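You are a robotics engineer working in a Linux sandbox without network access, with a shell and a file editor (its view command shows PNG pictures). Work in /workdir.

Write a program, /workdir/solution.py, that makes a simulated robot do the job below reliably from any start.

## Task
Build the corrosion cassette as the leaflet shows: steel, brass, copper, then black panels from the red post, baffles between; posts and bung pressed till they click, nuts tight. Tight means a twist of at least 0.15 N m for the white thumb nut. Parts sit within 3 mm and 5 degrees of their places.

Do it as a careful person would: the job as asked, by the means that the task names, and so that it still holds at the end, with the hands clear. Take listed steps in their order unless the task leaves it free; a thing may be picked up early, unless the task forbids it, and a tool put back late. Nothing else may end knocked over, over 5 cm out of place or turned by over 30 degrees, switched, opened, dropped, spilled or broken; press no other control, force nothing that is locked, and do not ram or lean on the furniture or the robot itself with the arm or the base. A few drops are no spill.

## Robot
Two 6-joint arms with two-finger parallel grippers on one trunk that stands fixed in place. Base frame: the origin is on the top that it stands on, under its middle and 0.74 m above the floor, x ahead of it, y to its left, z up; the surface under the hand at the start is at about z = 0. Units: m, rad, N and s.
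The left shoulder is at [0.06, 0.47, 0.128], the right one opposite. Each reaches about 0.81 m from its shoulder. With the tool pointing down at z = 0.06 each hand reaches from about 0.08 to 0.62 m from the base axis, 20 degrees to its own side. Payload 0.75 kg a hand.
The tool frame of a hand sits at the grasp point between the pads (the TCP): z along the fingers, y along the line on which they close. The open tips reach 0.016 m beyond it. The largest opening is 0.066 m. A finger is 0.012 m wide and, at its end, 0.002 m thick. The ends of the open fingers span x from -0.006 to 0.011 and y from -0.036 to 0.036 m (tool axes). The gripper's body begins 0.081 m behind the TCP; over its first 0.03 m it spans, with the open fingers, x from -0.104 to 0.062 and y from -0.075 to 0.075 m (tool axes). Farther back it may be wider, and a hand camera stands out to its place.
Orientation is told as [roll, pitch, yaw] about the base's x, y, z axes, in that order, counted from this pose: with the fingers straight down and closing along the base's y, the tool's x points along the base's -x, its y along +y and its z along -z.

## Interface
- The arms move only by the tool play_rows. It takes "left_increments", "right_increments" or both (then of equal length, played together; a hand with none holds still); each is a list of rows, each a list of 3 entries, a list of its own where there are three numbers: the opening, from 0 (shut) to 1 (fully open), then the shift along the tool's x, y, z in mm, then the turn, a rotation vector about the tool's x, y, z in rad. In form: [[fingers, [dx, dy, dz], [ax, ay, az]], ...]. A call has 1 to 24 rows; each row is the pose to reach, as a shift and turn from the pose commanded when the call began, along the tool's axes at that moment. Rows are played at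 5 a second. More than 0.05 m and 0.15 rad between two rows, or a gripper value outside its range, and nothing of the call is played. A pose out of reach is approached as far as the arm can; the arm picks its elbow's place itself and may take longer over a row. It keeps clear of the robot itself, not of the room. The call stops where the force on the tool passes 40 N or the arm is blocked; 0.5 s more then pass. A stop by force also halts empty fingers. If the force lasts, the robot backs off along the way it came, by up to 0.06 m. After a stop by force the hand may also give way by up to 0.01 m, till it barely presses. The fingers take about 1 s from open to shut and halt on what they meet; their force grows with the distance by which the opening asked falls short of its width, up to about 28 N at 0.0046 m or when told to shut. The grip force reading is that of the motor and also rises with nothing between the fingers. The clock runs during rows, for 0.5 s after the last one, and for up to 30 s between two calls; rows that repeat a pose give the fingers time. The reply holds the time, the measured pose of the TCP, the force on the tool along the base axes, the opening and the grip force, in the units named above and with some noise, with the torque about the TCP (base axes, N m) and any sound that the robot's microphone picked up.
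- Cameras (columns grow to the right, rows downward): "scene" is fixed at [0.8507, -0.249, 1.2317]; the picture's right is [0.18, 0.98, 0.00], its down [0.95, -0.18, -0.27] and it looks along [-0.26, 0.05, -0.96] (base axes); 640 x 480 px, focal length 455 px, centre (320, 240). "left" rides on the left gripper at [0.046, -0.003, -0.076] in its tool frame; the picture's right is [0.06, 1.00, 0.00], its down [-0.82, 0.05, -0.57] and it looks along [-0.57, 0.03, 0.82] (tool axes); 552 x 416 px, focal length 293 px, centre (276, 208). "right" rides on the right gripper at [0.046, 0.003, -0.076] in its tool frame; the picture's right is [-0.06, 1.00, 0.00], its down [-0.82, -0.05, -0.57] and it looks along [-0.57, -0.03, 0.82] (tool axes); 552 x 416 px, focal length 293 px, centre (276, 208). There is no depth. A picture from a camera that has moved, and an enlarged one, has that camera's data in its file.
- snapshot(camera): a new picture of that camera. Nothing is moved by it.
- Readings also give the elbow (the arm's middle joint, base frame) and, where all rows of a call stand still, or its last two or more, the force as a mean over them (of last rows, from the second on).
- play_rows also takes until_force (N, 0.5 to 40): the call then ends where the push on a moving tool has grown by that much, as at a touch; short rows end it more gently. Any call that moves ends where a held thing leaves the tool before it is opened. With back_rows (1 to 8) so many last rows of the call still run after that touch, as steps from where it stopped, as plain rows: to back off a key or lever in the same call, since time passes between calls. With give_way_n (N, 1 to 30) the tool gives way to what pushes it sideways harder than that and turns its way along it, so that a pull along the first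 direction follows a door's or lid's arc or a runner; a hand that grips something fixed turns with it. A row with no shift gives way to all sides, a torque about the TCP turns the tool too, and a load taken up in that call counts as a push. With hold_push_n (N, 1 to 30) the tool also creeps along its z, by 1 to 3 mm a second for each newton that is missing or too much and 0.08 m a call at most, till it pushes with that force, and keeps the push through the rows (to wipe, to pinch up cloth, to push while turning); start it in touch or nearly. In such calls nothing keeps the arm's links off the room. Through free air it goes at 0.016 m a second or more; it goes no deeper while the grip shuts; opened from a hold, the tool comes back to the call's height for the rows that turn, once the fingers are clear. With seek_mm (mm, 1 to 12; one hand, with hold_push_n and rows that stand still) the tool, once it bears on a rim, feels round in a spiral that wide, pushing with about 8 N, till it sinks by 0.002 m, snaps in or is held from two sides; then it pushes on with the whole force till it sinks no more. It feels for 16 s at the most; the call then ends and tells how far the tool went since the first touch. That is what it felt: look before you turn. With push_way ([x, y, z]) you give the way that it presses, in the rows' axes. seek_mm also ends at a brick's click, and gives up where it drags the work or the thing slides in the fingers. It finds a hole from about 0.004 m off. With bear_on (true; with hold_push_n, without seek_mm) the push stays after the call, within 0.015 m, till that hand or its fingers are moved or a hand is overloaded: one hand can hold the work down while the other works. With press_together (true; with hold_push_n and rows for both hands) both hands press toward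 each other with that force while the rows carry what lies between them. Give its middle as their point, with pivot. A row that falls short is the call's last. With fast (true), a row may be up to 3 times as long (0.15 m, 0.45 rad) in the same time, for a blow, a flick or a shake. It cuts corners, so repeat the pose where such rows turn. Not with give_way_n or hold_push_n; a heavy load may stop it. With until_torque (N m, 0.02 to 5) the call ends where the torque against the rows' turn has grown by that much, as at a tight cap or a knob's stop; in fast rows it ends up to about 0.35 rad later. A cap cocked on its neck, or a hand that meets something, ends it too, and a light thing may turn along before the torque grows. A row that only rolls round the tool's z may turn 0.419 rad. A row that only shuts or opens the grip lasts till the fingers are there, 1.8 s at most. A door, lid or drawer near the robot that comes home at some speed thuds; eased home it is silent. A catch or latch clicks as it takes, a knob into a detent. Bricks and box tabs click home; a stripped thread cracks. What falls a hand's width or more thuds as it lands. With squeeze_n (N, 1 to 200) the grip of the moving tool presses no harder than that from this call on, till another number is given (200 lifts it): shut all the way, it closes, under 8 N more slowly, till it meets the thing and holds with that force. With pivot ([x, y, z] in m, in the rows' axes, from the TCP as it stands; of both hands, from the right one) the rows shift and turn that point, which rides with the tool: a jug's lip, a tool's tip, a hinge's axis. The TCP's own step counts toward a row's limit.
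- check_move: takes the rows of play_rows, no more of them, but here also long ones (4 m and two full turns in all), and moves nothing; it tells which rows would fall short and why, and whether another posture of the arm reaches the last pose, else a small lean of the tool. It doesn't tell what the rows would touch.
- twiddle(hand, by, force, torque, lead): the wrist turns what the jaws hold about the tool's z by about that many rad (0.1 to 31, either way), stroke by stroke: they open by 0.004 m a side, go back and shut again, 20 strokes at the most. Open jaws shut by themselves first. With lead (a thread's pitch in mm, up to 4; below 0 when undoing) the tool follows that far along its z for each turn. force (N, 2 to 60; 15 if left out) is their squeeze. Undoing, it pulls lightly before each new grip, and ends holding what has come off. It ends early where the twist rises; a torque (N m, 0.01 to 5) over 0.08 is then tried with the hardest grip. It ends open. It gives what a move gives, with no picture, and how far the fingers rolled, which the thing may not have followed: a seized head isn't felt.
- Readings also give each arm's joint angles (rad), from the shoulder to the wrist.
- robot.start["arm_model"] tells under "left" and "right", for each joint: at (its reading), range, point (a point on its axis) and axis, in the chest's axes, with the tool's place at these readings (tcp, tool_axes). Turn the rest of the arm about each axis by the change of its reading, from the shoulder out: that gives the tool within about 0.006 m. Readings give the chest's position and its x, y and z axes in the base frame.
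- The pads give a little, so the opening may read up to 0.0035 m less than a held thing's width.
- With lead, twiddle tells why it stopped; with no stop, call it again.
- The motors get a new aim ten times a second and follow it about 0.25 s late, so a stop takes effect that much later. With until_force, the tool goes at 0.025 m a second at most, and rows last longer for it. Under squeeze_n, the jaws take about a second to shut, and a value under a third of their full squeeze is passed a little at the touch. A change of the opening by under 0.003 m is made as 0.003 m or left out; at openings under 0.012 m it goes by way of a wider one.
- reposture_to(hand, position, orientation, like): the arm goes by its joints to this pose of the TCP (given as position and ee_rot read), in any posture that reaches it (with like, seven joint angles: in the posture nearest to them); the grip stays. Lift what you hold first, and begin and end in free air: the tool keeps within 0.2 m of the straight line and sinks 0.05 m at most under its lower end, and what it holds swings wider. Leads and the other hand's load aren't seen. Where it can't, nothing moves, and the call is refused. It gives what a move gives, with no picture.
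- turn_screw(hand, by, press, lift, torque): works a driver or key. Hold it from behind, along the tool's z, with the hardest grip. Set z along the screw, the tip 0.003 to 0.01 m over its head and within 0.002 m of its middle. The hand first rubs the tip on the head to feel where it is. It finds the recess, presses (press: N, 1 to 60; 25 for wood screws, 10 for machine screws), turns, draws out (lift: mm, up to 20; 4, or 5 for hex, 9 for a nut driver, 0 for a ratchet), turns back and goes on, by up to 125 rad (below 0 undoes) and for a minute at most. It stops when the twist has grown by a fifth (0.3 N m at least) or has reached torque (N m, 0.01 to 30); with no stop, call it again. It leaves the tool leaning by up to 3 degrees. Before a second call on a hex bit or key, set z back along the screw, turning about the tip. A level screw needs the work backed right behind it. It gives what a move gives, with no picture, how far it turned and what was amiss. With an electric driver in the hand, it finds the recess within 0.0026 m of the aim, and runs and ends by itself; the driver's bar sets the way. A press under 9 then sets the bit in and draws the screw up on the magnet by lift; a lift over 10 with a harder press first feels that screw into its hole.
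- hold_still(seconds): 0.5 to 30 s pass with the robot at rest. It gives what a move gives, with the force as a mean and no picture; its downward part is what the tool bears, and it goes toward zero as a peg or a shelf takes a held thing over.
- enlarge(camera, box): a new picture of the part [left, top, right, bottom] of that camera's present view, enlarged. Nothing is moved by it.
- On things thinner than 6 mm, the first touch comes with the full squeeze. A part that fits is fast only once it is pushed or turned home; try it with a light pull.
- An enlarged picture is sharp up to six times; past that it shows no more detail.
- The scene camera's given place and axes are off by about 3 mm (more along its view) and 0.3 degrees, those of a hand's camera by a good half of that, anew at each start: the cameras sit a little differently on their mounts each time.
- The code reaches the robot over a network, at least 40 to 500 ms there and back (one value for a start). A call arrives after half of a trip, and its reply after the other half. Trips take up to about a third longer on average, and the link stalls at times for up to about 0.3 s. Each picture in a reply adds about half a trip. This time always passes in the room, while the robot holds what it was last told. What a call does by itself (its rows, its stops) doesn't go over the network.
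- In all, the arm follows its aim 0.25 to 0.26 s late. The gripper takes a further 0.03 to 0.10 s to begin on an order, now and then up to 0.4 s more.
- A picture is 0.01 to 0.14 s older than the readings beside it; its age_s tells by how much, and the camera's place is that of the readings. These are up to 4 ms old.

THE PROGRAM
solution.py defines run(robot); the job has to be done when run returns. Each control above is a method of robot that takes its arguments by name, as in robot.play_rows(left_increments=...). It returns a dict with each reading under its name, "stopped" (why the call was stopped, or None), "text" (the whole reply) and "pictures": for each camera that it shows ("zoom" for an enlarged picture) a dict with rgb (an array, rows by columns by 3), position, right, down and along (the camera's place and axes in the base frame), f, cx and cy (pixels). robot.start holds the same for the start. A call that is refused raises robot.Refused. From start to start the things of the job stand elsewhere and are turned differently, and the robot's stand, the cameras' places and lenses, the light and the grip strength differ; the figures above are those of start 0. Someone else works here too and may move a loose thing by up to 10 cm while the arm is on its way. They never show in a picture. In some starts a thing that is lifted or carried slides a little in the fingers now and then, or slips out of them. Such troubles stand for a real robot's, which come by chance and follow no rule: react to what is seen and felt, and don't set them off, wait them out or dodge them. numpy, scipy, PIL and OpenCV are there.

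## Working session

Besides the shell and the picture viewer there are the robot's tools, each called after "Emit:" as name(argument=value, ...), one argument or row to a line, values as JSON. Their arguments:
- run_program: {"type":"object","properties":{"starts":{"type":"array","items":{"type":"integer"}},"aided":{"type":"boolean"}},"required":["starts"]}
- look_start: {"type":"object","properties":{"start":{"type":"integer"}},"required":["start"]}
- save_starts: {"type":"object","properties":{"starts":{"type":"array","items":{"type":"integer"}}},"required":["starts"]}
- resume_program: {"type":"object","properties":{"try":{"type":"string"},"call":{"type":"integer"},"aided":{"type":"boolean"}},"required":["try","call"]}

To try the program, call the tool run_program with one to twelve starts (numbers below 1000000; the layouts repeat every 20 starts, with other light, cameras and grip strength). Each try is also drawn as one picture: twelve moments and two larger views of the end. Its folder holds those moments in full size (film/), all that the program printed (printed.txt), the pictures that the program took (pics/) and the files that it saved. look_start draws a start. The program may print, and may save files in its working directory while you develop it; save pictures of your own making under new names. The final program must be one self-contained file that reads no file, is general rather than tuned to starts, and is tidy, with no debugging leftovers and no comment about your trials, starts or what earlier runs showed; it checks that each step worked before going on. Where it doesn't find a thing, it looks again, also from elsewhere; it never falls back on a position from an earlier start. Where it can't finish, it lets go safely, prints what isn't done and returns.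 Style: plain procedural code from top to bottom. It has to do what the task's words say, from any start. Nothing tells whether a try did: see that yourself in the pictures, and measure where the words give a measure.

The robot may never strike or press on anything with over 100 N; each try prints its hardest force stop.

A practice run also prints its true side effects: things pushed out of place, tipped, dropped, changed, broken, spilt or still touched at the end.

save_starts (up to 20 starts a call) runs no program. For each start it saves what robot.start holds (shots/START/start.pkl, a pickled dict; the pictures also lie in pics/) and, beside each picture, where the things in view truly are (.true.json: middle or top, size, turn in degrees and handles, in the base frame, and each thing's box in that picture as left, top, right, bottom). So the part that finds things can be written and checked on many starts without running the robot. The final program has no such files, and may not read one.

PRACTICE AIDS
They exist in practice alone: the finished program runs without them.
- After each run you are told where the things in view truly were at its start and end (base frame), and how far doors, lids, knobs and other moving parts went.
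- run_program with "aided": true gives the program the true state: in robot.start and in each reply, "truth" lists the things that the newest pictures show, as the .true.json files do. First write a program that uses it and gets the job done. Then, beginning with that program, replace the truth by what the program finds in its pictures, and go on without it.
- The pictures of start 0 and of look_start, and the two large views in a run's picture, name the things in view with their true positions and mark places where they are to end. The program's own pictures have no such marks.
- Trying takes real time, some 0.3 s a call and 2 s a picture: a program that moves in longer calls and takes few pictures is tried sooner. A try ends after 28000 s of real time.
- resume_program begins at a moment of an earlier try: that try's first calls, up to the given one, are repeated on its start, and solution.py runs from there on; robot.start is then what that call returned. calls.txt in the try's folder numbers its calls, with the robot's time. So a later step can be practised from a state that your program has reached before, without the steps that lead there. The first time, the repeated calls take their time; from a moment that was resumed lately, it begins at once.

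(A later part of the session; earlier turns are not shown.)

```bash
cd /workdir/dev; cat p6_room.py p6t_travel.py p7_look.py p9a_plan.py
```

```text
# ---------------------------------------------------------------- the room: what stands where, and how much space is left

GRID_CORNER, GRID_SIZE = np.array([-0.05, -0.8]), (900, 1600)
REACHES = np.array([0, 1, 2, 3, 5, 7, 10, 14, 20, 28, 38, 50, 65, 85], np.int16)
ROOM = {}
FINGER_SKINS = [np.r_[near[near[:, 2] > -20 * MM], far[far[:, 2] <= -20 * MM]]
                for near, far in ((skin(finger, 6), skin(finger, 14)) for finger in FINGERS)]
GRIPPER_SKIN = skin(GRIPPER, 22)
GIRTHS = np.r_[np.full(11, 0.032), np.full(4, 0.04)]


def things(but=(), held=True):
    """The shapes and frames of everything that is known to be there."""
    return [(node["form"], where(name)) for name, node in NODES.items()
            if node.get("known") and name not in but and (held or node["parent"] not in HANDS)]


def finger_things(hand, forms=FINGERS):
    return [(form, where(hand) @ frame(p=side * ARM[hand]["width"] / 2 * Y)) for form, side in zip(forms, (-1, 1))]


def arm_things(hand):
    _, elbow, wrist, _ = chain(hand, joints(hand))
    ends = ((ARM[hand]["shoulder"], elbow), (elbow, wrist))
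    return (finger_things(hand) + [(GRIPPER, where(hand))]
            + [(form, frame(swing(Z, b - a), a)) for form, (a, b) in zip(LINKS, ends)])


def map_room(but=()):
    """Draw the heights of all that stands still, and the greatest height within each of several reaches."""
    heights = np.zeros(GRID_SIZE, np.int16)
    for form, T in things(but, held=False) + [(FOOT, frame(p=ARM[hand]["shoulder"] * [1, 1, 0])) for hand in HANDS]:
        for body in form["solids"]:
            corners = (apply(T, body["corners"])[:, :2] - GRID_CORNER) / MM
            low, high = np.clip([np.floor(corners.min(0)), np.ceil(corners.max(0)) + 1], 0, GRID_SIZE).astype(int)
            cells = np.stack(np.mgrid[low[0]:high[0], low[1]:high[1]], -1) * MM + GRID_CORNER
            normals = body["planes"][:, :3] @ T[:3, :3].T + 1e-9 * Z
            limits = (normals @ T[:3, 3] - body["planes"][:, 3] - cells @ normals[:, :2].T) / normals[:, 2]
            top, bottom = limits[..., normals[:, 2] > 0].min(-1), limits[..., normals[:, 2] < 0].max(-1)
            patch = heights[low[0]:high[0], low[1]:high[1]]
            patch[:] = np.maximum(patch, np.where(top > bottom, np.rint(top / MM), 0))
    layers = [heights]
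    for reach in range(1, REACHES[-1] + 1):
        heights = cv2.dilate(heights, cv2.getStructuringElement(cv2.MORPH_RECT if reach % 2 else cv2.MORPH_CROSS, (3, 3)))
        if reach in REACHES:
            layers.append(heights)
    ROOM["relief"] = np.stack(layers, -1).reshape(-1, len(REACHES))


def relief_at(points):
    cells = np.clip(np.rint((points[..., :2] - GRID_CORNER) / MM).astype(np.int32), 0, np.subtract(GRID_SIZE, 1))
    return ROOM["relief"].take(cells[..., 0] * GRID_SIZE[1] + cells[..., 1], 0)


def room_at(points):
    """About how far each point is from all that stands still; below zero it is inside."""
    above = np.rint(points[..., 2:] / MM).astype(np.int16) - relief_at(points)
    return np.minimum(above, REACHES).max(-1) * MM


def hand_points(opening):
    """Points on a hand, in its tool frame, and the room that each needs round it."""
    fingers = np.concatenate([points + side * opening / 2 * Y for points, side in zip(FINGER_SKINS, (-1, 1))])
    points = np.r_[fingers, GRIPPER_SKIN]
    return points, np.interp(points[:, 2], [-0.12, -0.075, -0.02], [8 * MM, 4 * MM, 0])


def link_points(hand, q):
    """The middles of balls, of the sizes in GIRTHS, that cover an arm's links."""
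    _, elbow, wrist, axes = chain(hand, q)
    shoulder = ARM[hand]["shoulder"]
    return np.stack([shoulder + s * (elbow - shoulder) for s in np.linspace(0.4, 1, 5)]
                    + [elbow + side * 0.027 * axes[2] for side in (-1, 1)]
                    + [elbow + s * (wrist - elbow) for s in np.linspace(0.125, 1, 8)], -2)


def link_room(links):
    above = (links[..., 2:] / MM - relief_at(links)).clip(0, REACHES[-1])
    return (np.hypot(above, 0.87 * REACHES).min(-1) * MM - GIRTHS).min(-1, initial=1)


def load_points(hand):
    """The same as hand_points for the hand as it is now, with what it holds."""
    points, needs = hand_points(max(ARM[hand]["width"], ARM[hand]["opening"]))
    if ARM[hand]["holds"]:
        node = NODES[ARM[hand]["holds"]]
        more = apply(node["T"], node["kind"]["skin"])
        points, needs = np.r_[points, more], np.r_[needs, np.zeros(len(more))]
    return points, needs


def room_for(hand, q, alone=False):
    """The least room round an arm and its load, the other arm included, at each set of joint angles."""
    points, needs = load_points(hand)
    links, other = link_points(hand, q), OTHER[hand]
    points = apply(tool_at(hand, q), points)
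    room = np.concatenate([np.minimum(room_at(points), 0.78 - np.abs(points[..., 1])), np.ones(links.shape[:-1])], -1)
    points = np.concatenate([points, links], -2)
    for cloud, radius in () if alone else ((apply(where(other), load_points(other)[0]), 3 * MM),
                                           (link_points(other, joints(other)), 0.04)):
        near = ((points > cloud.min(0) - 0.11) & (points < cloud.max(0) + 0.11)).all(-1)
        room[near] = np.minimum(room[near], cKDTree(cloud).query(points[near], distance_upper_bound=radius + 0.07)[0] - radius)
    return np.minimum((room - np.r_[needs, GIRTHS]).min(-1), link_room(links))


# ---------------------------------------------------------------- getting about

def strain(q):
    """What a posture costs: an elbow near straight is clumsy, and so is any joint near its end."""
    near_end = np.delete(np.minimum(q - LOWEST, HIGHEST - q), 2, -1).min(-1)
    cost = np.interp(q[..., 2], [0.33, 0.5, 0.7, 1.0], [6, 2.5, 0.8, 0]) + np.interp(near_end, [0, 0.2], [1.5, 0])
    return np.where(leeway(q) < 0, np.inf, cost)


def resting_posture(hand):
    return np.array([SIDE[hand] * 0.45, -0.3, 2.0, 0, 1.3, 0])


def shortfall(hand, corners):
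    """How much room a way through joint space lacks; little is asked for near its ends."""
    path = in_rows(hand, np.array(corners), 0.6)
    path = np.r_[[corners[0]], path]
    room = room_for(hand, path)
    gone = np.r_[0, np.cumsum(np.linalg.norm(np.diff(tool_at(hand, path)[:, :3, 3], axis=0), axis=1))]
    wanted = np.minimum(np.minimum(room[0] + 0.25 * gone, room[-1] + 0.25 * (gone[-1] - gone)) - 3 * MM, 25 * MM)
    return (wanted - room).max()


def route_to(hand, goal):
    """The shortest way with room enough: straight, lifted at either end, or drawn in on the way."""
    start, up, routes = joints(hand), np.eye(6)[1], []
    for first in (0, 0.1, 0.2, 0.35, 0.55):
        for last in (0, 0.1, 0.2, 0.35, 0.55):
            a, b = start - first * up, goal - last * up
            routes.append([start, a, b, goal])
            if first == last:
                routes += [[start, a, (a + b) / 2 + np.array([0, -1, 1, 0, 0, 0]) * tuck, b, goal] for tuck in (0.3, 0.7)]
                routes += [[start, a, np.r_[p[:k], q[k:]], b, goal] for p, q in ((a, b), (b, a)) for k in (1, 3)]
    routes = [route for route in routes if leeway(np.array(route)).min() >= min(leeway(start), leeway(goal), 0) - 0.05]
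    routes.sort(key=lambda route: np.linalg.norm(np.diff(route, axis=0) * [1, 1, 0.7, 0.3, 0.3, 0.2], axis=1).sum())
    best = (np.inf, None)
    for route in routes:
        best = min(best, (shortfall(hand, route), route), key=lambda pair: pair[0])
        if best[0] <= 0:
            break
    return best


def travel(hand, goal, make_way=True):
    """Go to a posture round everything; the other arm makes way if it has to."""
    other = OTHER[hand]
    for _ in range(3):
        if make_way and room_for(hand, goal[None], alone=True)[0] > room_for(hand, goal[None])[0] < 15 * MM:
            rest(other)
        lack, route = route_to(hand, goal)
        if lack > 5 * MM and make_way and np.abs(joints(other) - resting_posture(other)).max() > 0.1:
            rest(other)
            lack, route = route_to(hand, goal)
        if lack > 18 * MM:
            raise Trouble(f"no free way for the {hand} arm")
        if not play(hand, in_rows(hand, np.array(route))):
            return
    raise Trouble(f"the {hand} arm is held up on its way")


def rest(hand):
    if np.abs(joints(hand) - resting_posture(hand)).max() > 0.05:
        travel(hand, resting_posture(hand), False)


# ---------------------------------------------------------------- measuring with the cameras

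def plain_view(camera):
    """The whole field of a camera as it stands, without taking a picture."""
    picture = LINK["first pictures"][camera]
    return dict(rgb=picture["rgb"], T=where(camera + " lens"), f=picture["f"],
                centre=np.array([picture["cx"], picture["cy"]]) - 0.5)


def take_picture(camera, corners=None):
    """A new picture, enlarged to hold the given pixels of the whole field."""
    size = np.array(plain_view(camera)["rgb"].shape[1::-1])
    low, high = (0 * size, size) if corners is None else (corners.min(0).clip(0, size), corners.max(0).clip(0, size))
    half = max(1 / 6, ((high - low) / size).max()) * size / 2
    if half[0] > 0.45 * size[0]:
        picture = call("snapshot", camera=camera)["pictures"][camera]
    else:
        middle = np.clip((low + high) / 2, half, size - half)
        edges = np.rint(np.r_[middle - half, middle + half]).astype(int).tolist()
        picture = call("enlarge", camera=camera, box=edges)["pictures"]["zoom"]
    creep = np.eye(4) if camera == "scene" else inv(ARM[camera]["read"] @ ARM[camera]["mount"]) @ camera_frame(picture)
    return dict(view_of(picture, where(camera + " lens") @ creep), camera=camera, creep=creep)


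def picture_of(camera, points, margin=0.012):
    around = (points[:, None] + margin * np.r_[np.eye(3), -np.eye(3)]).reshape(-1, 3)
    return take_picture(camera, project(plain_view(camera), around))


def screens_for(camera, but):
    """All that may hide something from a camera."""
    out = things(but)
    for hand in HANDS:
        out += finger_things(hand) if hand == camera else arm_things(hand)
    return out


def group_of(name):
    """A thing's own shape with the parts that sit fast on it."""
    names = [other for other, node in NODES.items() if node["parent"] == name and node.get("fast")]
    return [name] + names, [(NODES[name]["form"], np.eye(4))] + [(NODES[n]["form"], NODES[n]["T"]) for n in names]


def refresh(view):
    """Give a view the place of its camera as it is now believed to be."""
    view["T"] = where(view["camera"] + " lens") @ view["creep"]
    return view


def try_fit(name, view, spread=0, parts=None, screens=None):
    """Fit a thing to a picture without believing it yet."""
    lens = refresh(view)["camera"] + " lens"
    names, parts = ([name], parts) if parts else group_of(name)
    prior = 2 * spread_against(name, lens) + doubt(0.5, 0.2) + spread
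    screens = screens_for(view["camera"], names) if screens is None else screens
    T, information, share, count = fit([view], parts, where(name), prior, screens)
    step = step_of(inv(where(name)) @ T)
    return dict(name=name, lens=lens, T=T, step=step, information=information, share=share, count=count,
                pull=(information + np.linalg.inv(prior)) @ step)


def believe(found, floor=doubt(0.12, 0.08)):
    """Take a fit into the belief; no picture is trusted to better than about a tenth of a millimetre."""
    soften = np.linalg.inv(np.eye(6) + found["information"] @ floor)
    learn(sway_against(found["name"], found["lens"]), soften @ found["information"], soften @ found["pull"])


def measure(name, view, least=None, stray=None):
    """Measure a thing in a picture: True if it is there, False if not, None if it is out of sight.

    If it fits badly where it should be, it is looked for as far off as it may have strayed."""
    found = try_fit(name, view)
    least = least or (0.5 if NODES[name]["form"] is NUT else 0.7)
    if found["count"] < 25:
        return None
    for size in (0.1, 1) if stray is not None else ():
        if found["share"] < least + 0.15:
            farther = try_fit(name, view, size * stray)
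            if farther["count"] > 0.5 * found["count"] and farther["share"] > max(least, found["share"]) + 0.07:
                loosen(name, size * stray)
                found = farther
    if found["share"] >= least:
        believe(found)
    return found["share"] >= least


def corners_of(name):
    return apply(where(name), NODES[name]["form"]["corners"])


def learn_lens(hand):
    """The open fingertips show where the lens sits on its hand."""
    parts = [(form, inv(where(hand)) @ T) for form, T in finger_things(hand, FINGERTIPS)]
    found = try_fit(hand, take_picture(hand), parts=parts, screens=[])
    if found["share"] > 0.75:
        believe(found)


def sight(hand, tool, groups, screens):
    """How much of each group of points a hand's camera would see from a tool frame; the worst seen counts most."""
    view = dict(plain_view(hand), T=tool @ NODES[hand + " lens"]["T"])
    own = [(form, tool @ inv(where(hand)) @ T) for form, T in finger_things(hand)]
    points = np.concatenate(groups)
    seen = inside(view, project(view, points), 15) & ((points - view["T"][:3, 3]) @ view["T"][:3, 2] > 0.03)
    seen[seen] = ~hidden(points[seen], view["T"][:3, 3], own, 3 * MM)
    seen[seen] = ~hidden(points[seen], view["T"][:3, 3], screens)
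    shares = [part.mean() for part in np.split(seen, np.cumsum([len(group) for group in groups])[:-1])]
    return (np.min(shares) + np.mean(shares)) / 2


def aim_camera(hand, groups, distance, liking, but=(), content=0.0):
    """Bring a hand's camera to where it sees the groups of points well, from a direction that it likes.

    It stays where it is if that costs less than it is content with, or about as little as any other place."""
    count, target = 5000, np.mean([group.mean(0) for group in groups], 0)
    ways = unit(RANDOM.normal(size=(count, 3)))
    ways[:, 2] = np.abs(ways[:, 2])
    sideways = unit(np.cross(ways, RANDOM.normal(size=(count, 3))))
    R = np.stack([sideways, np.cross(-ways, sideways), -ways], -1) @ about(X, RANDOM.uniform(-0.4, 0.05, count))
    cameras = frame(R, target + ways * distance * RANDOM.uniform(0.8, 2, (count, 1)))
    tools = np.r_[where(hand)[None], cameras @ inv(NODES[hand + " lens"]["T"])]
    q = joints_to(hand, tools)
    eyes = (tools @ NODES[hand + " lens"]["T"])[:, :3, 3] - target
    costs = 0.5 * strain(q) + 3 * np.abs(np.log(np.linalg.norm(eyes, axis=1) / distance)) + liking(unit(eyes))
    costs[1:] += 0.7 + 0.3 * np.linalg.norm(q[1:] - q[0], axis=1)
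    order = np.r_[0, np.argsort(costs[1:])[:900] + 1]
    order = order[np.isfinite(costs[order])]
    screens, best = things(but) + arm_things(OTHER[hand]), (np.inf, None)
    for batch in np.array_split(order, 45):
        if len(batch) and costs[batch].min() < best[0]:
            for k in batch[room_for(hand, q[batch]) > np.where(batch, 30 * MM, 20 * MM)]:
                cost = costs[k] + 8 * (1 - sight(hand, tools[k], groups, screens)) if costs[k] < best[0] else np.inf
                best = min(best, (cost - 100 * (k == 0 and cost < content), k), key=lambda pair: pair[0])
    if best[1]:
        travel(hand, q[best[1]], False)
    return best[1] is not None


# ---------------------------------------------------------------- planning: which hand, which grip, and what lies between

STANDOFF = shift(0, 0, -45)
GAPE, SLACK = 13 * MM, 6 * MM
HANDOVER, STAGING = 3.0, 4.0


def crowding(room):
    return np.where(room < -1.5 * MM, np.inf, np.interp(room / MM, [-1.5, 0, 2, 4, 7, 12], [10, 5, 2.5, 1.2, 0.4, 0]))


def tool_costs(hand, tools, openings):
    """What it costs to work at tool frames, with the fingers open so wide, coming from behind and leaving upward."""
    q = joints_to(hand, tools)
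    costs, openings = strain(q), np.broadcast_to(openings, q.shape[:-1])
    good = np.isfinite(costs)
    for near in (moved(tools[good], 0.04 * Z), tools[good] @ STANDOFF):
        costs[good] += 0.3 * strain(joints_to(hand, near))
    flat = costs.reshape(-1)
    for opening in np.unique(openings):
        points, needs = hand_points(opening)
        chosen = np.flatnonzero(np.isfinite(costs) & (openings == opening))
        for some in np.array_split(chosen, len(chosen) // 500 + 1):
            room = (room_at(apply(tools.reshape(-1, 4, 4)[some], points)) - needs).min(-1, initial=1)
            flat[some] += crowding(room) + crowding(0.7 * link_room(link_points(hand, q.reshape(-1, 6)[some])))
    return costs


def spot_costs(hand, kind, spots, grips, openings):
    """The same for a part at each spot, turned in each of its like ways and held in each grip."""
    return tool_costs(hand, spots[:, None, None] @ kind["turns"][:, None] @ grips, openings)


def pair_costs(kind, grips, widths):
    """What it costs the other hand to take over from each of the grips, by each like turn and grip of its own."""
    pairs = inv(grips)[:, None, None] @ kind["turns"][:, None] @ kind["grips"]
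    apart = np.degrees(np.arccos(pairs[..., 2, 2].clip(-1, 1)))
    costs = np.where((apart > 44) & (apart < 151), np.abs(apart - 90) / 60 + 8 * (kind["size"] < 0.02), np.inf)
    for width in np.unique(kind["widths"]):
        points, needs = (column[::2] for column in hand_points(width + GAPE))
        for k, own in enumerate(widths):
            chosen = np.isfinite(costs[k]) & (kind["widths"] == width)
            taker = apply(pairs[k][chosen], points)
            folded = np.abs(taker[..., 1:2]) * Y + taker * [1, 0, 1]
            gaps = [gap_to(GRIPPER, taker) - 6 * MM] + [gap_to(FINGERS[1], folded - o / 2 * Y) for o in (own, own + GAPE)]
            costs[k][chosen] += crowding((np.min(gaps, 0) - needs).min(-1, initial=1) - 2 * MM)
    return costs + HANDOVER


def free_spots(kind):
    """Flat, empty places that both arms come near, with the part set down on them in each steady way."""
    points = np.array([(x, y, 0) for x in np.arange(0.24, 0.66, 0.01) for y in np.arange(-0.4, 0.4, 0.01)])
    relief = relief_at(points)
    around = relief_at(points[:, None] + ring_points(0.026, 0))[..., 0]
    points[:, 2] = relief[:, 0] * MM
    flat = (relief[:, REACHES == 28][:, 0] <= relief[:, 0] + 1) & (around.min(1) >= relief[:, 0] - 1) & (relief[:, 0] < 22)
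    far = np.max([np.linalg.norm(points - ARM[hand]["shoulder"], axis=1) for hand in HANDS], 0)
    chosen = []
    for k in np.argsort(far + 0.0004 * (relief[:, -3:] - relief[:, :1]).mean(1)):
        if flat[k] and len(chosen) < 10 and all(np.linalg.norm(points[k] - other) > 0.055 for other in chosen):
            chosen.append(points[k])
    poses = [frame(turn(Z, yaw)) @ pose for pose in kind["rests"][:kind["steady"]]
             for yaw in (range(0, 360, 20) if abs(pose[2, 2]) < 0.5 else [0])]
    poses = [moved(T, -apply(T, kind["middle"]) * [1, 1, 0] - apply(T, kind["hull"])[:, 2].min() * Z) for T in poses]
    return np.array([moved(T, point) for point in chosen for T in poses]).reshape(-1, 4, 4)


def prospects(name, goal, handing, staging):
    """For each hand and grip, the least that is left to pay until the part is in its place."""
    kind = NODES[name]["kind"]
    goal = moved(where("base") @ goal, kind["drop"] * Z)
    left = {hand: spot_costs(hand, kind, goal[None], kind["grips"], kind["widths"] + SLACK).min((0, 1)) + kind["costs"]
            for hand in HANDS}
    spots = free_spots(kind) if staging and kind["steady"] else np.zeros((0, 4, 4))
    at_spots = {hand: spot_costs(hand, kind, spots, kind["grips"], kind["widths"] + GAPE).min(1) for hand in HANDS}
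    if handing and "pairs" not in kind:
        kind["pairs"] = pair_costs(kind, kind["grips"], kind["widths"]).min(1)
    for _ in range(3):
        from_spots = np.min([(at_spots[hand] + left[hand]).min(1) for hand in HANDS], 0) + STAGING
        for hand in HANDS:
            onward = (at_spots[hand] + from_spots[:, None]).min(0, initial=np.inf)
            if handing:
                onward = np.minimum(onward, (kind["pairs"] + left[OTHER[hand]]).min(1))
            left[hand] = np.minimum(left[hand], onward + kind["costs"])
    return dict(left=left, goal=goal, spots=spots, from_spots=from_spots)


def least(costs):
    """The least of the costs and where it stands."""
    if not costs.size:
        return np.inf, None
    return costs.min(), np.unravel_index(costs.argmin(), costs.shape)


def best_take(name, plan, askew):
    """The cost, hand, grip, width and skew with which to take up a part. Met askew, a bar tips square to the pads."""
    kind, options = NODES[name]["kind"], []
    for degrees in (0, -12, 12, -22, 22) if askew and kind["size"] > 0.1 else [0]:
        skew = shift(0, 0, 10) @ frame(turn(X, degrees)) @ shift(0, 0, -10 - abs(degrees) / 7)
        for hand in HANDS:
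            costs = spot_costs(hand, kind, where(name)[None], kind["grips"] @ skew, kind["widths"] + GAPE)[0] + plan["left"][hand]
            cost, (t, g) = least(costs + RANDOM.uniform(0, 0.01 + NODES[name].get("misses", 0), costs.shape))
            options.append((cost + abs(degrees) / 5, hand, kind["turns"][t] @ kind["grips"][g], kind["widths"][g], skew))
    return min(options, key=lambda option: option[0])


def best_next(name, plan, handing):
    """The cost of going on with a held part, what to do with it next, and where or with which grip."""
    node = NODES[name]
    kind, hand, grip, width = node["kind"], node["parent"], inv(node["T"])[None], node["width"]
    cost, (_, t, _) = least(spot_costs(hand, kind, plan["goal"][None], grip, width + SLACK))
    options = [(cost, "insert", kind["turns"][t])]
    cost, at = least(spot_costs(hand, kind, plan["spots"], grip, width + GAPE)[..., 0] + plan["from_spots"][:, None])
    if at:
        options.append((cost, "set down", plan["spots"][at[0]] @ kind["turns"][at[1]]))
    if handing:
        costs = pair_costs(kind, grip, [width])[0] + plan["left"][OTHER[hand]]
        order = [np.unravel_index(k, costs.shape) for k in np.argsort(costs, None)[:6] if np.isfinite(costs.flat[k])]
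        options.append((costs.min(), "hand over", [(kind["turns"][t] @ kind["grips"][g], kind["widths"][g]) for t, g in order]))
    return min(options, key=lambda option: option[0])


def meeting(name, grip):
    """Joint angles for the hand that holds a part, at which the other hand can take it in this grip."""
    giver, count = NODES[name]["parent"], 6000
    taker, pair = OTHER[giver], NODES[name]["T"] @ grip
    places = RANDOM.uniform([0.3, -0.25, 0.1], [0.58, 0.25, 0.3], (count, 3))
    tools = frame(Rotation.from_quat(RANDOM.normal(size=(count, 4))).as_matrix(), places)
    q = {giver: joints_to(giver, tools), taker: joints_to(taker, tools @ pair)}
    costs = strain(q[giver]) + strain(q[taker]) + 0.3 * strain(joints_to(taker, tools @ pair @ STANDOFF))
    costs += 0.3 * strain(joints_to(giver, tools @ STANDOFF)) + 12 * places[:, 2] + 0.01 * relief_at(places)[:, -4]
    costs += 0.3 * (np.abs(q[giver][:, 3]) + np.abs(q[taker][:, 3]))
    for k in np.argsort(costs)[:150]:
        links = {hand: link_points(hand, q[hand][k]) for hand in HANDS}
        bodies = {giver: apply(tools[k], load_points(giver)[0]), taker: apply(tools[k] @ pair, hand_points(0.03)[0])}
        apart = min(cKDTree(links[hand]).query(np.r_[links[OTHER[hand]], bodies[OTHER[hand]]])[0].min() for hand in HANDS)
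        room = min(min(room_at(bodies[hand]).min(), link_room(links[hand])) for hand in HANDS)
        if np.isfinite(costs[k]) and apart > 0.1 and room > 0.027:
            return q[giver][k]
    return None
```

```bash
cd /workdir/dev; cat p9b_handle.py p9c_nuts.py
```

```text
# ---------------------------------------------------------------- handling parts

FIXTURES = ("base", "board", "rack")


def in_tool_axes(name, millimetres, degrees):
    """A doubt about a held part that is given at the pads, along the tool's axes."""
    carry = adjoint(inv(NODES[name]["T"]) @ shift(3, 0, 12))
    return carry @ doubt(np.array(millimetres), np.array(degrees)) @ carry.T


def may_have_slid(name):
    """How far off a part is looked for; a held one slides and turns only along the pads."""
    return in_tool_axes(name, [8, 1, 8], [4, 15, 2]) if NODES[name]["parent"] in HANDS else doubt(10, 12)


def after_contact(name):
    """A touch may have shifted a thing a little on the table, or in the fingers."""
    held = NODES[name]["parent"] in HANDS
    loosen(name, in_tool_axes(name, [1, 0.3, 1], [2, 2, 1]) if held else upright_doubt(where(name), [0.6, 0.6, 0], [0, 0, 0.25]))


def hold(hand, name, grip, width):
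    """Note a part as held. The pads centre it and square it; along them it stays as it was met."""
    met = step_of(inv(where(hand)) @ where(name) @ grip) * [1, 0, 1, 0, 1, 0]
    for arm in ARM.values():
        arm["holds"] = None if arm["holds"] == name else arm["holds"]
    set_node(name, frame_of(met) @ inv(grip), np.zeros((6, 6)), hand, width=width, known=True)
    loosen(name, in_tool_axes(name, [1.2, 0.5, 1.2], [2.5, 2.5, 1.5]))
    ARM[hand]["holds"] = name


def let_go(hand, parent, gap):
    name, ARM[hand]["holds"] = ARM[hand]["holds"], None
    set_fingers(hand, NODES[name]["width"] + gap)
    attach(name, parent)
    loosen(name, doubt(1.5, 2.5))


def back_off(hand):
    play(hand, line_to(hand, where(hand) @ STANDOFF), free=False)


def look(camera, names, points):
    """Take a picture of some points and measure some things in it; tells of each whether it is there."""
    view = picture_of(camera, points)
    return [measure(name, view, stray=doubt(6, 2) if name in FIXTURES else may_have_slid(name)) for name in names]


def rule_out_lookalikes(name, view):
    """From afar a loose part may be mistaken for itself turned over or, if it is a rail, moved along by some teeth."""
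    kind, T = NODES[name]["kind"], where(name)
    others = [frame(turn(axis, 180), kind["middle"]) @ frame(p=-kind["middle"]) for axis in (X, Y, Z)]
    others = [] if kind is KINDS["panel"] or kind is KINDS["tag"] else others[:1] if len(kind["turns"]) > 1 else others
    others += [shift(x, 0, 0) for x in SLOTS if x and kind is KINDS["rail"]]
    screens, spread, fits = screens_for(view["camera"], [name]), doubt(2.5, np.clip(0.2 / kind["size"], 1.5, 8)), []
    for other in [np.eye(4)] + others:
        found, _, share, count = fit([refresh(view)], [(kind["form"], np.eye(4))], T @ other, spread, screens, most=1500)
        fits.append((count * (share - 0.6) * (1 if fits else 1.08) - 10 * bool(fits), found))
    best = max(range(len(fits)), key=lambda k: fits[k][0])
    if best and fits[best][0] > 0:
        set_node(name, fits[best][1], spread)
        measure(name, view)


def close_in(hand, name, grip, width):
    """Come up to a part, look at it, put the fingers round it and shut them. False if it lies otherwise than planned."""
    node, planned = NODES[name], where(name) @ grip
    ARM[hand]["opening"] = min(FULL_OPENING, width + 36 * MM)
    travel(hand, joints_to(hand, planned @ STANDOFF), node["parent"] not in HANDS)
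    view = picture_of(hand, np.r_[corners_of(name), apply(planned, patch((-30, 30), (-30, 30), [15]))])
    for fixture in FIXTURES:
        measure(fixture, view, stray=doubt(6, 2))
    seen = measure(name, view, stray=may_have_slid(name) + doubt(2, 1))
    if node["parent"] is None:
        rule_out_lookalikes(name, view)
        seen = seen or measure(name, view)
    if not seen:
        raise Trouble(f"the {name} is not where it was")
    off = step_of(inv(planned) @ where(name) @ grip)
    if np.linalg.norm(off[:3]) > 9 * MM or np.linalg.norm(off[3:]) > 0.2:
        return False
    ARM[hand]["opening"] = min(FULL_OPENING, width + GAPE)
    settle(hand, where(name) @ grip @ shift(0, 0, -28), 2 * MM)
    settle(hand, where(name) @ grip, 1.0 * MM, 4)
    set_fingers(hand, 0)
    if not grips_well(hand, width):
        set_fingers(hand, width + GAPE)
        back_off(hand)
        raise Trouble(f"the {hand} hand has missed the {name}")
    return True


def check_hold(name):
    """See how a part sits in its hand."""
    loosen(name, in_tool_axes(name, [1, 0.2, 1], [1, 2, 0.5]))
    return look(NODES[name]["parent"], [name], corners_of(name))[0]


def take(hand, name, grip, width, skew):
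    """Take up a part and lift it clear."""
    support = NODES[name]["parent"]
    if close_in(hand, name, grip @ skew, width):
        hold(hand, name, grip, width)
        play(hand, line_to(hand, moved(where(hand), 0.035 * Z), 6 * MM), free=False)
        if support:
            after_contact(support)
        check_hold(name)


def hand_over(name, grips):
    """Pass a part to the other hand, in the first of the grips for which the arms can meet."""
    giver = NODES[name]["parent"]
    taker = OTHER[giver]
    for grip, width in grips:
        posture = meeting(name, grip)
        if posture is not None:
            break
    else:
        raise Trouble("the hands cannot meet")
    travel(giver, posture)
    before = NODES[name]["T"]
    check_hold(name)
    if not has_slid(name, before) and close_in(taker, name, grip, width):
        gap = NODES[name]["width"] + GAPE
        ARM[giver]["holds"] = None
        set_fingers(giver, gap)
        hold(taker, name, grip, width)
        back_off(giver)
        check_hold(name)


def has_slid(name, before):
    """Whether a held part sits so differently in its hand that the plan for it no longer stands."""
    pads = apply(inv(before), [3 * MM, 0, 12 * MM]) - apply(inv(NODES[name]["T"]), [3 * MM, 0, 12 * MM])
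    return np.linalg.norm(pads) > 4 * MM or angle(before[:3, 2], NODES[name]["T"][:3, 2]) > 7


def tool_for(name, T):
    """The tool frame that brings a held part to T."""
    return T @ inv(NODES[name]["T"])


def set_down(name, spot):
    """Put a part down for a while."""
    hand, before = NODES[name]["parent"], NODES[name]["T"]
    travel(hand, joints_to(hand, tool_for(name, moved(spot, 0.03 * Z))))
    check_hold(name)
    if has_slid(name, before):
        return
    settle(hand, tool_for(name, moved(spot, 6 * MM * Z)), 2 * MM)
    play(hand, line_to(hand, tool_for(name, moved(spot, -1.5 * MM * Z)), 3 * MM), free=False)
    let_go(hand, None, GAPE)
    back_off(hand)
    if not look(hand, FIXTURES + (name,), np.r_[corners_of(name), apply(spot, patch((-30, 30), (-30, 30), (-30, 30)))])[-1]:
        raise Trouble(f"the {name} has not stayed where it was put")


# ---------------------------------------------------------------- putting parts in their places

def seat_points(name, goal):
    """Points on the lower end of a held part, and points round the mouth of its place."""
    kind = NODES[name]["kind"]
    low = kind["skin"][kind["skin"][:, 2] < kind["skin"][:, 2].min() + 22 * MM]
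    low = low[RANDOM.permutation(len(low))[:40]]
    mouth = apply(where("base") @ goal, low * [1, 1, 0] + (low[:, 2].min() + kind["depth"] + 2 * MM) * Z)
    return apply(where(name), low), mouth


def watch(name, goal, hands):
    """See from the hands how a part stands against its place, and from above too if they leave a doubt."""
    points = np.r_[corners_of(name), seat_points(name, goal)[1], apply(where("base") @ goal, patch((-35, 35), (-35, 35), [0]))]
    names = ["base"] + ["keeper"] * (NODES[name]["kind"] is KINDS["nut"]) + [name]
    seen = [look(hand, names, points) for hand in hands]
    if np.trace(spread_against(name, "base")[:3, :3]) > (0.8 * MM) ** 2 or not all(np.any(np.equal(seen, True), 0)):
        seen.append(look("scene", names, points))
    if not any(any(verdicts[:-1]) for verdicts in seen):
        raise Trouble("the base is not where it should be")
    if not any(verdicts[-1] for verdicts in seen):
        raise Trouble(f"the {name} is not where it should be")


def offset_of(name, goal):
    """How far a part's middle is from its place, along the axes of that place, and by how many degrees it is off."""
    kind, T = NODES[name]["kind"], inv(where("base") @ goal) @ where(name)
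    turned = angle(T[:3, 2], Z) if len(kind["turns"]) > 4 else np.degrees(np.linalg.norm(rotvec(T[:3, :3])))
    return apply(T, kind["middle"]) - kind["middle"], turned


def bear_down(hand, point, forces):
    """Push straight down on a point, harder and harder, till something clicks."""
    q, lean, clicks = joints(hand), lean_for(hand, point, -Z), LINK["clicks"]
    for force in forces:
        if play(hand, q + np.outer([0.85, 1, 1, 1, 1], force * lean), free=False) or LINK["clicks"] > clicks:
            break
        if np.linalg.norm(tool_at(hand, q)[:3, 3] - tool_at(hand, joints(hand))[:3, 3]) > 12 * MM:
            break
    play(hand, joints(hand) + np.outer([0.5, 0, 0], force * lean), free=False)
    after_contact("base")


def lower(name, goal, aside):
    """Bring a held part down into its place, and press it if it is a push fit. If it stands on the rim, draw it up again."""
    node = NODES[name]
    hand, kind, clicks = node["parent"], node["kind"], LINK["clicks"]

    def above(height):
        return tool_for(name, moved(where("base") @ goal, aside + height * Z))

    def offset():
        after_contact(name)
        after_contact("base")
        watch(name, goal, (OTHER[hand], hand))
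        return offset_of(name, goal)[0]

    settle(hand, above(kind["depth"] + 3 * MM), 0.8 * MM)
    for height in (max(kind["depth"] - 6 * MM, 0), kind["drop"] - 1.5 * MM):
        play(hand, line_to(hand, above(height), 2.5 * MM), free=False)
        if offset_of(name, goal)[0][2] > max(height + 2.5 * MM, kind["depth"] - 4 * MM):
            break
    off = offset()
    if kind["clicks"] and LINK["clicks"] == clicks and (np.linalg.norm(off[:2]) < 2 * MM or off[2] < kind["depth"] - 2 * MM):
        bear_down(hand, where(name)[:3, 3], range(8, 33, 4))
        off = off if LINK["clicks"] > clicks else offset()
    node["clicked"] = LINK["clicks"] > clicks
    if node["clicked"] or off[2] < max(kind["drop"] + 2 * MM, kind["depth"] - (2.5 if kind["clicks"] else 4) * MM):
        return True
    play(hand, line_to(hand, moved(where(hand), 8 * MM * Z), 4 * MM), free=False)
    return False


def insert(name, goal):
    """Put a held part in its place and let go of it."""
    node = NODES[name]
    hand, kind, before = node["parent"], node["kind"], node["T"]
    other = OTHER[hand]
    travel(hand, joints_to(hand, tool_for(name, moved(where("base") @ goal, (kind["depth"] + 20 * MM) * Z))))
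    loosen(name, in_tool_axes(name, [1, 0.2, 1], [1, 2, 0.5]))
    ARM[other]["opening"] = FULL_OPENING
    own = unit((where(hand + " lens")[:3, 3] - where(name)[:3, 3]) * [1, 1, 0])
    aim_camera(other, [*seat_points(name, goal), apply(where(name), kind["hull"][-40:])], max(0.15, 1.8 * kind["size"]),
               lambda ways: 4 * np.abs(ways[:, 2] - 0.62) + 1.5 * (ways @ own) ** 2, [name], 4.0)
    watch(name, goal, (other, hand))
    for attempt in range(6):
        if has_slid(name, before):
            return
        settle(hand, tool_for(name, moved(where("base") @ goal, (kind["depth"] + 5 * MM) * Z)), 1.5 * MM)
        watch(name, goal, (other, hand))
        if not has_slid(name, before) and lower(name, goal, turn(Z, 90 * attempt) @ X * MM * (attempt > 1)):
            break
    else:
        raise Trouble(f"the {name} does not go into its place")
    fall = offset_of(name, goal)[0][2] * (node["clicked"] or not kind["clicks"])
    let_go(hand, "base", SLACK)
    node.update(T=moved(node["T"], -fall * Z), place=goal)
    loosen(name, doubt(fall / MM * Z, 0))
    back_off(hand)
    watch(name, goal, (other, hand))


def push_home(name, forces):
    """Push on the crown of a part that stands in its place, with the fingertips."""
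    kind = NODES[name]["kind"]
    neck = 8 * MM * (kind is KINDS["post"])
    pokes = np.array([grip for grip, _, _ in grips_at([(0, 0, 0)], [Y], 0, TILTS, beyond=0)])
    pokes = kind["crown"] @ KINDS["nut"]["turns"][:, None] @ pokes
    map_room([name])
    leaning = 3 * (1 + pokes[..., 2, 2]) + np.abs(pokes[..., 0, 1]) * (kind is KINDS["tag"])
    costs = np.array([tool_costs(hand, where(name) @ pokes, 2.5 * neck) + leaning for hand in HANDS])
    cost, (k, *at) = least(costs + RANDOM.uniform(0, 0.3, costs.shape))
    if not np.isfinite(cost):
        raise Trouble(f"the {name} cannot be reached to push it home")
    hand, poke = HANDS[k], pokes[tuple(at)]
    map_room()
    ARM[hand]["opening"] = FULL_OPENING / 2
    travel(hand, joints_to(hand, where(name) @ poke @ STANDOFF))
    watch(name, NODES[name]["place"], [hand])
    ARM[hand]["opening"] = 2.5 * neck
    settle(hand, moved(where(name) @ poke, 5 * MM * Z))
    set_fingers(hand, 0)
    clicks, foot = LINK["clicks"], where(name)[:3, 3]
    high = max(offset_of(name, NODES[name]["place"])[0][2], 1.5 * MM)
    play(hand, line_to(hand, moved(where(name) @ poke, -high * Z), 2.5 * MM), free=False)
    bear_down(hand, foot, forces)
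    NODES[name]["clicked"] |= LINK["clicks"] > clicks
    loosen(name, doubt(np.array([0.5, 0.5, 4]), 1))
    set_fingers(hand, 2.5 * neck)
    back_off(hand)
    set_fingers(hand, FULL_OPENING / 2)
    watch(name, NODES[name]["place"], [hand])


def is_seated(name):
    """Whether a part that was put in its place sits there as it should; if it only stands high, it is pushed home."""
    node = NODES[name]
    for last in (False, False, False, True):
        off, turned = offset_of(name, node["place"])
        if node["clicked"] and node["kind"]["clicks"]:
            return True
        if np.linalg.norm(off[:2]) > 4 * MM or turned > 8 or off[2] > node["kind"]["depth"] - 2.5 * MM:
            return False
        if off[2] < (3 if node["kind"] is KINDS["nut"] else 1.8) * MM and (last or not node["kind"]["clicks"]):
            return True
        if not last:
            push_home(name, range(12, 37, 4) if node["kind"]["clicks"] else (4, 8))
    return False


def bring(names, goal):
    """Bring one of these parts to a place on the base, and tell which."""
    for _ in range(14):
        names = [name for name in names if NODES[name]["parent"] in HANDS or "place" in NODES[name]] or names
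        if "place" in NODES[names[0]]:
            if is_seated(names[0]):
                return names[0]
            del NODES[names[0]]["place"]
        held = NODES[names[0]]["parent"] in HANDS
        for handing, staging, enough in ((False, False, 4.5), (True, False, 11), (True, True, np.inf)):
            map_room(names if len(names) == 1 else ())
            plan, options = prospects(names[0], goal, handing, staging), []
            for name in names:
                map_room([name])
                options.append((best_next(name, plan, handing) if held else best_take(name, plan, staging)) + (name,))
            cost, what, *how, name = min(options, key=lambda option: option[0])
            if cost < enough:
                break
        else:
            raise Trouble(f"there is no way to handle the {names[0]}")
        map_room()
        if not held:
            take(what, name, *how)
        elif what == "hand over":
            hand_over(name, *how)
        elif what == "set down":
            set_down(name, *how)
        else:
            insert(name, goal @ how[0])
    raise Trouble(f"the {names[0]} does not get to its place")


# ---------------------------------------------------------------- running the nuts down

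PITCH, THREAD, TIGHT = 1.25 * MM, 7 * MM, 0.22


def best_stroke(stud):
    """The hand, the grip and the first and last heading of the best long clockwise stroke round a stud."""
    kind, headings, options = KINDS["nut"], np.arange(720, -1, -10), []
    for hand in HANDS:
        for grip, cost in zip(kind["grips"][kind["grips"][:, 2, 2] < -0.45], kind["costs"][kind["grips"][:, 2, 2] < -0.45]):
            tools = stud @ frame(about(Z, np.radians(headings))) @ grip
            costs = tool_costs(hand, tools, 0.04)
            smooth = np.abs(np.diff(joints_to(hand, tools), axis=0)).max(1) < 0.45
            options += [(costs[a:b + 1].max() + 2 * cost + 30 / (b - a), hand, grip, headings[a], headings[b])
                        for a in range(36) for b in range(a + 3, a + 19) if smooth[a:b].all()]
    cost, *stroke = min(options, key=lambda option: option[0])
    if not np.isfinite(cost):
        raise Trouble("no hand can turn the nut")
    return stroke


def round_nut(name, grip, heading, sink=0.0):
    return frame(where("base")[:3, :3] @ turn(Z, heading), where(name)[:3, 3] - sink * Z) @ grip


def sweep(hand, name, grip, first, last, sink=0.0, **options):
    """Carry a hand round the axis of a nut, from one heading to another."""
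    count = int(abs(last - first) / 7.5) + 1
    shares = np.minimum(np.arange(1, count + 3) / count, 1)
    tools = np.array([round_nut(name, grip, first + s * (last - first), s * sink) for s in shares])
    return play(hand, joints_to(hand, tools), **options)


def twist_taken(hand, name, grip, heading, squeeze):
    """The twist that a nut takes in a few small turns, less what the same turns read with open fingers."""
    readings = []
    for opening in (0.04, 0):
        settle(hand, round_nut(name, grip, heading), tries=3)
        set_fingers(hand, opening, squeeze)
        readings.append([])
        for done in range(0, 20, 4):
            sweep(hand, name, grip, heading - done, heading - done - 4, free=False)
            readings[-1].append(LINK["reply"][hand + "_wrist_torque"][2])
            if not opening and readings[1][-1] - np.median(readings[0]) > TIGHT + 0.06:
                break
    set_fingers(hand, 0.04)
    return max(readings[1]) - np.median(readings[0])


def screw_down(name, seat):
    """Turn a nut down its stud, stroke by stroke, till it takes the twist that is asked for.

    If it binds while it still stands high, it is cocked, and a stroke back frees it."""
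    set_node(name, moved(seat, offset_of(name, seat)[0][2] * Z), doubt([0.3, 0.3, 1.5], 0.5), "base")
    map_room([name])
    hand, grip, first, last = best_stroke(where("base") @ moved(seat, 2 * MM * Z))
    map_room()
    rest(OTHER[hand])
    ARM[hand]["opening"] = 0.04
    travel(hand, joints_to(hand, round_nut(name, grip, first) @ STANDOFF))
    resisted, tests, turned = False, 0, 0
    while turned < 2.2 * THREAD / PITCH * 360 and tests < 10:
        after_contact("base")
        loosen(name, doubt([0.05, 0.05, 0.4], 0.1))
        if look(hand, ["base", "keeper", name], apply(where(name), patch((-45, 45), (-45, 45), (0, 21))))[-1] is False:
            raise Trouble(f"the {name} is not on its stud")
        height = offset_of(name, seat)[0][2]
        start, end = (last, first) if resisted and height > 4 * MM else (first, last)
        if start == first and (resisted or height < -1 * MM):
            if twist_taken(hand, name, grip, first, min(24 + 2 * tests, 30)) > TIGHT:
                return back_off(hand)
            tests += resisted
        if start == last:
            sweep(hand, name, grip, first, last)
        settle(hand, round_nut(name, grip, start), 0.9 * MM, 4)
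        set_fingers(hand, 0, 24)
        sink = PITCH * (start - end) / 360 + 0.5 * MM * (height > 5 * MM)
        stopped = sweep(hand, name, grip, start, end, sink, free=False, until_torque=TIGHT * (1 if start == first else 2))
        resisted = bool(stopped) and start == first
        set_fingers(hand, 0.04)
        reached = first + 20 - (20 - heading((inv(round_nut(name, np.eye(4), first)) @ where(hand) @ inv(grip))[:3, 0])) % 360
        NODES[name]["T"] = moved(NODES[name]["T"], -min(max(height, 0), PITCH * (start - reached) / 360) * Z)
        turned += max(start - reached, 30)
        sweep(hand, name, grip, reached, first)
    back_off(hand)
    raise Trouble(f"the {name} does not come tight")
```

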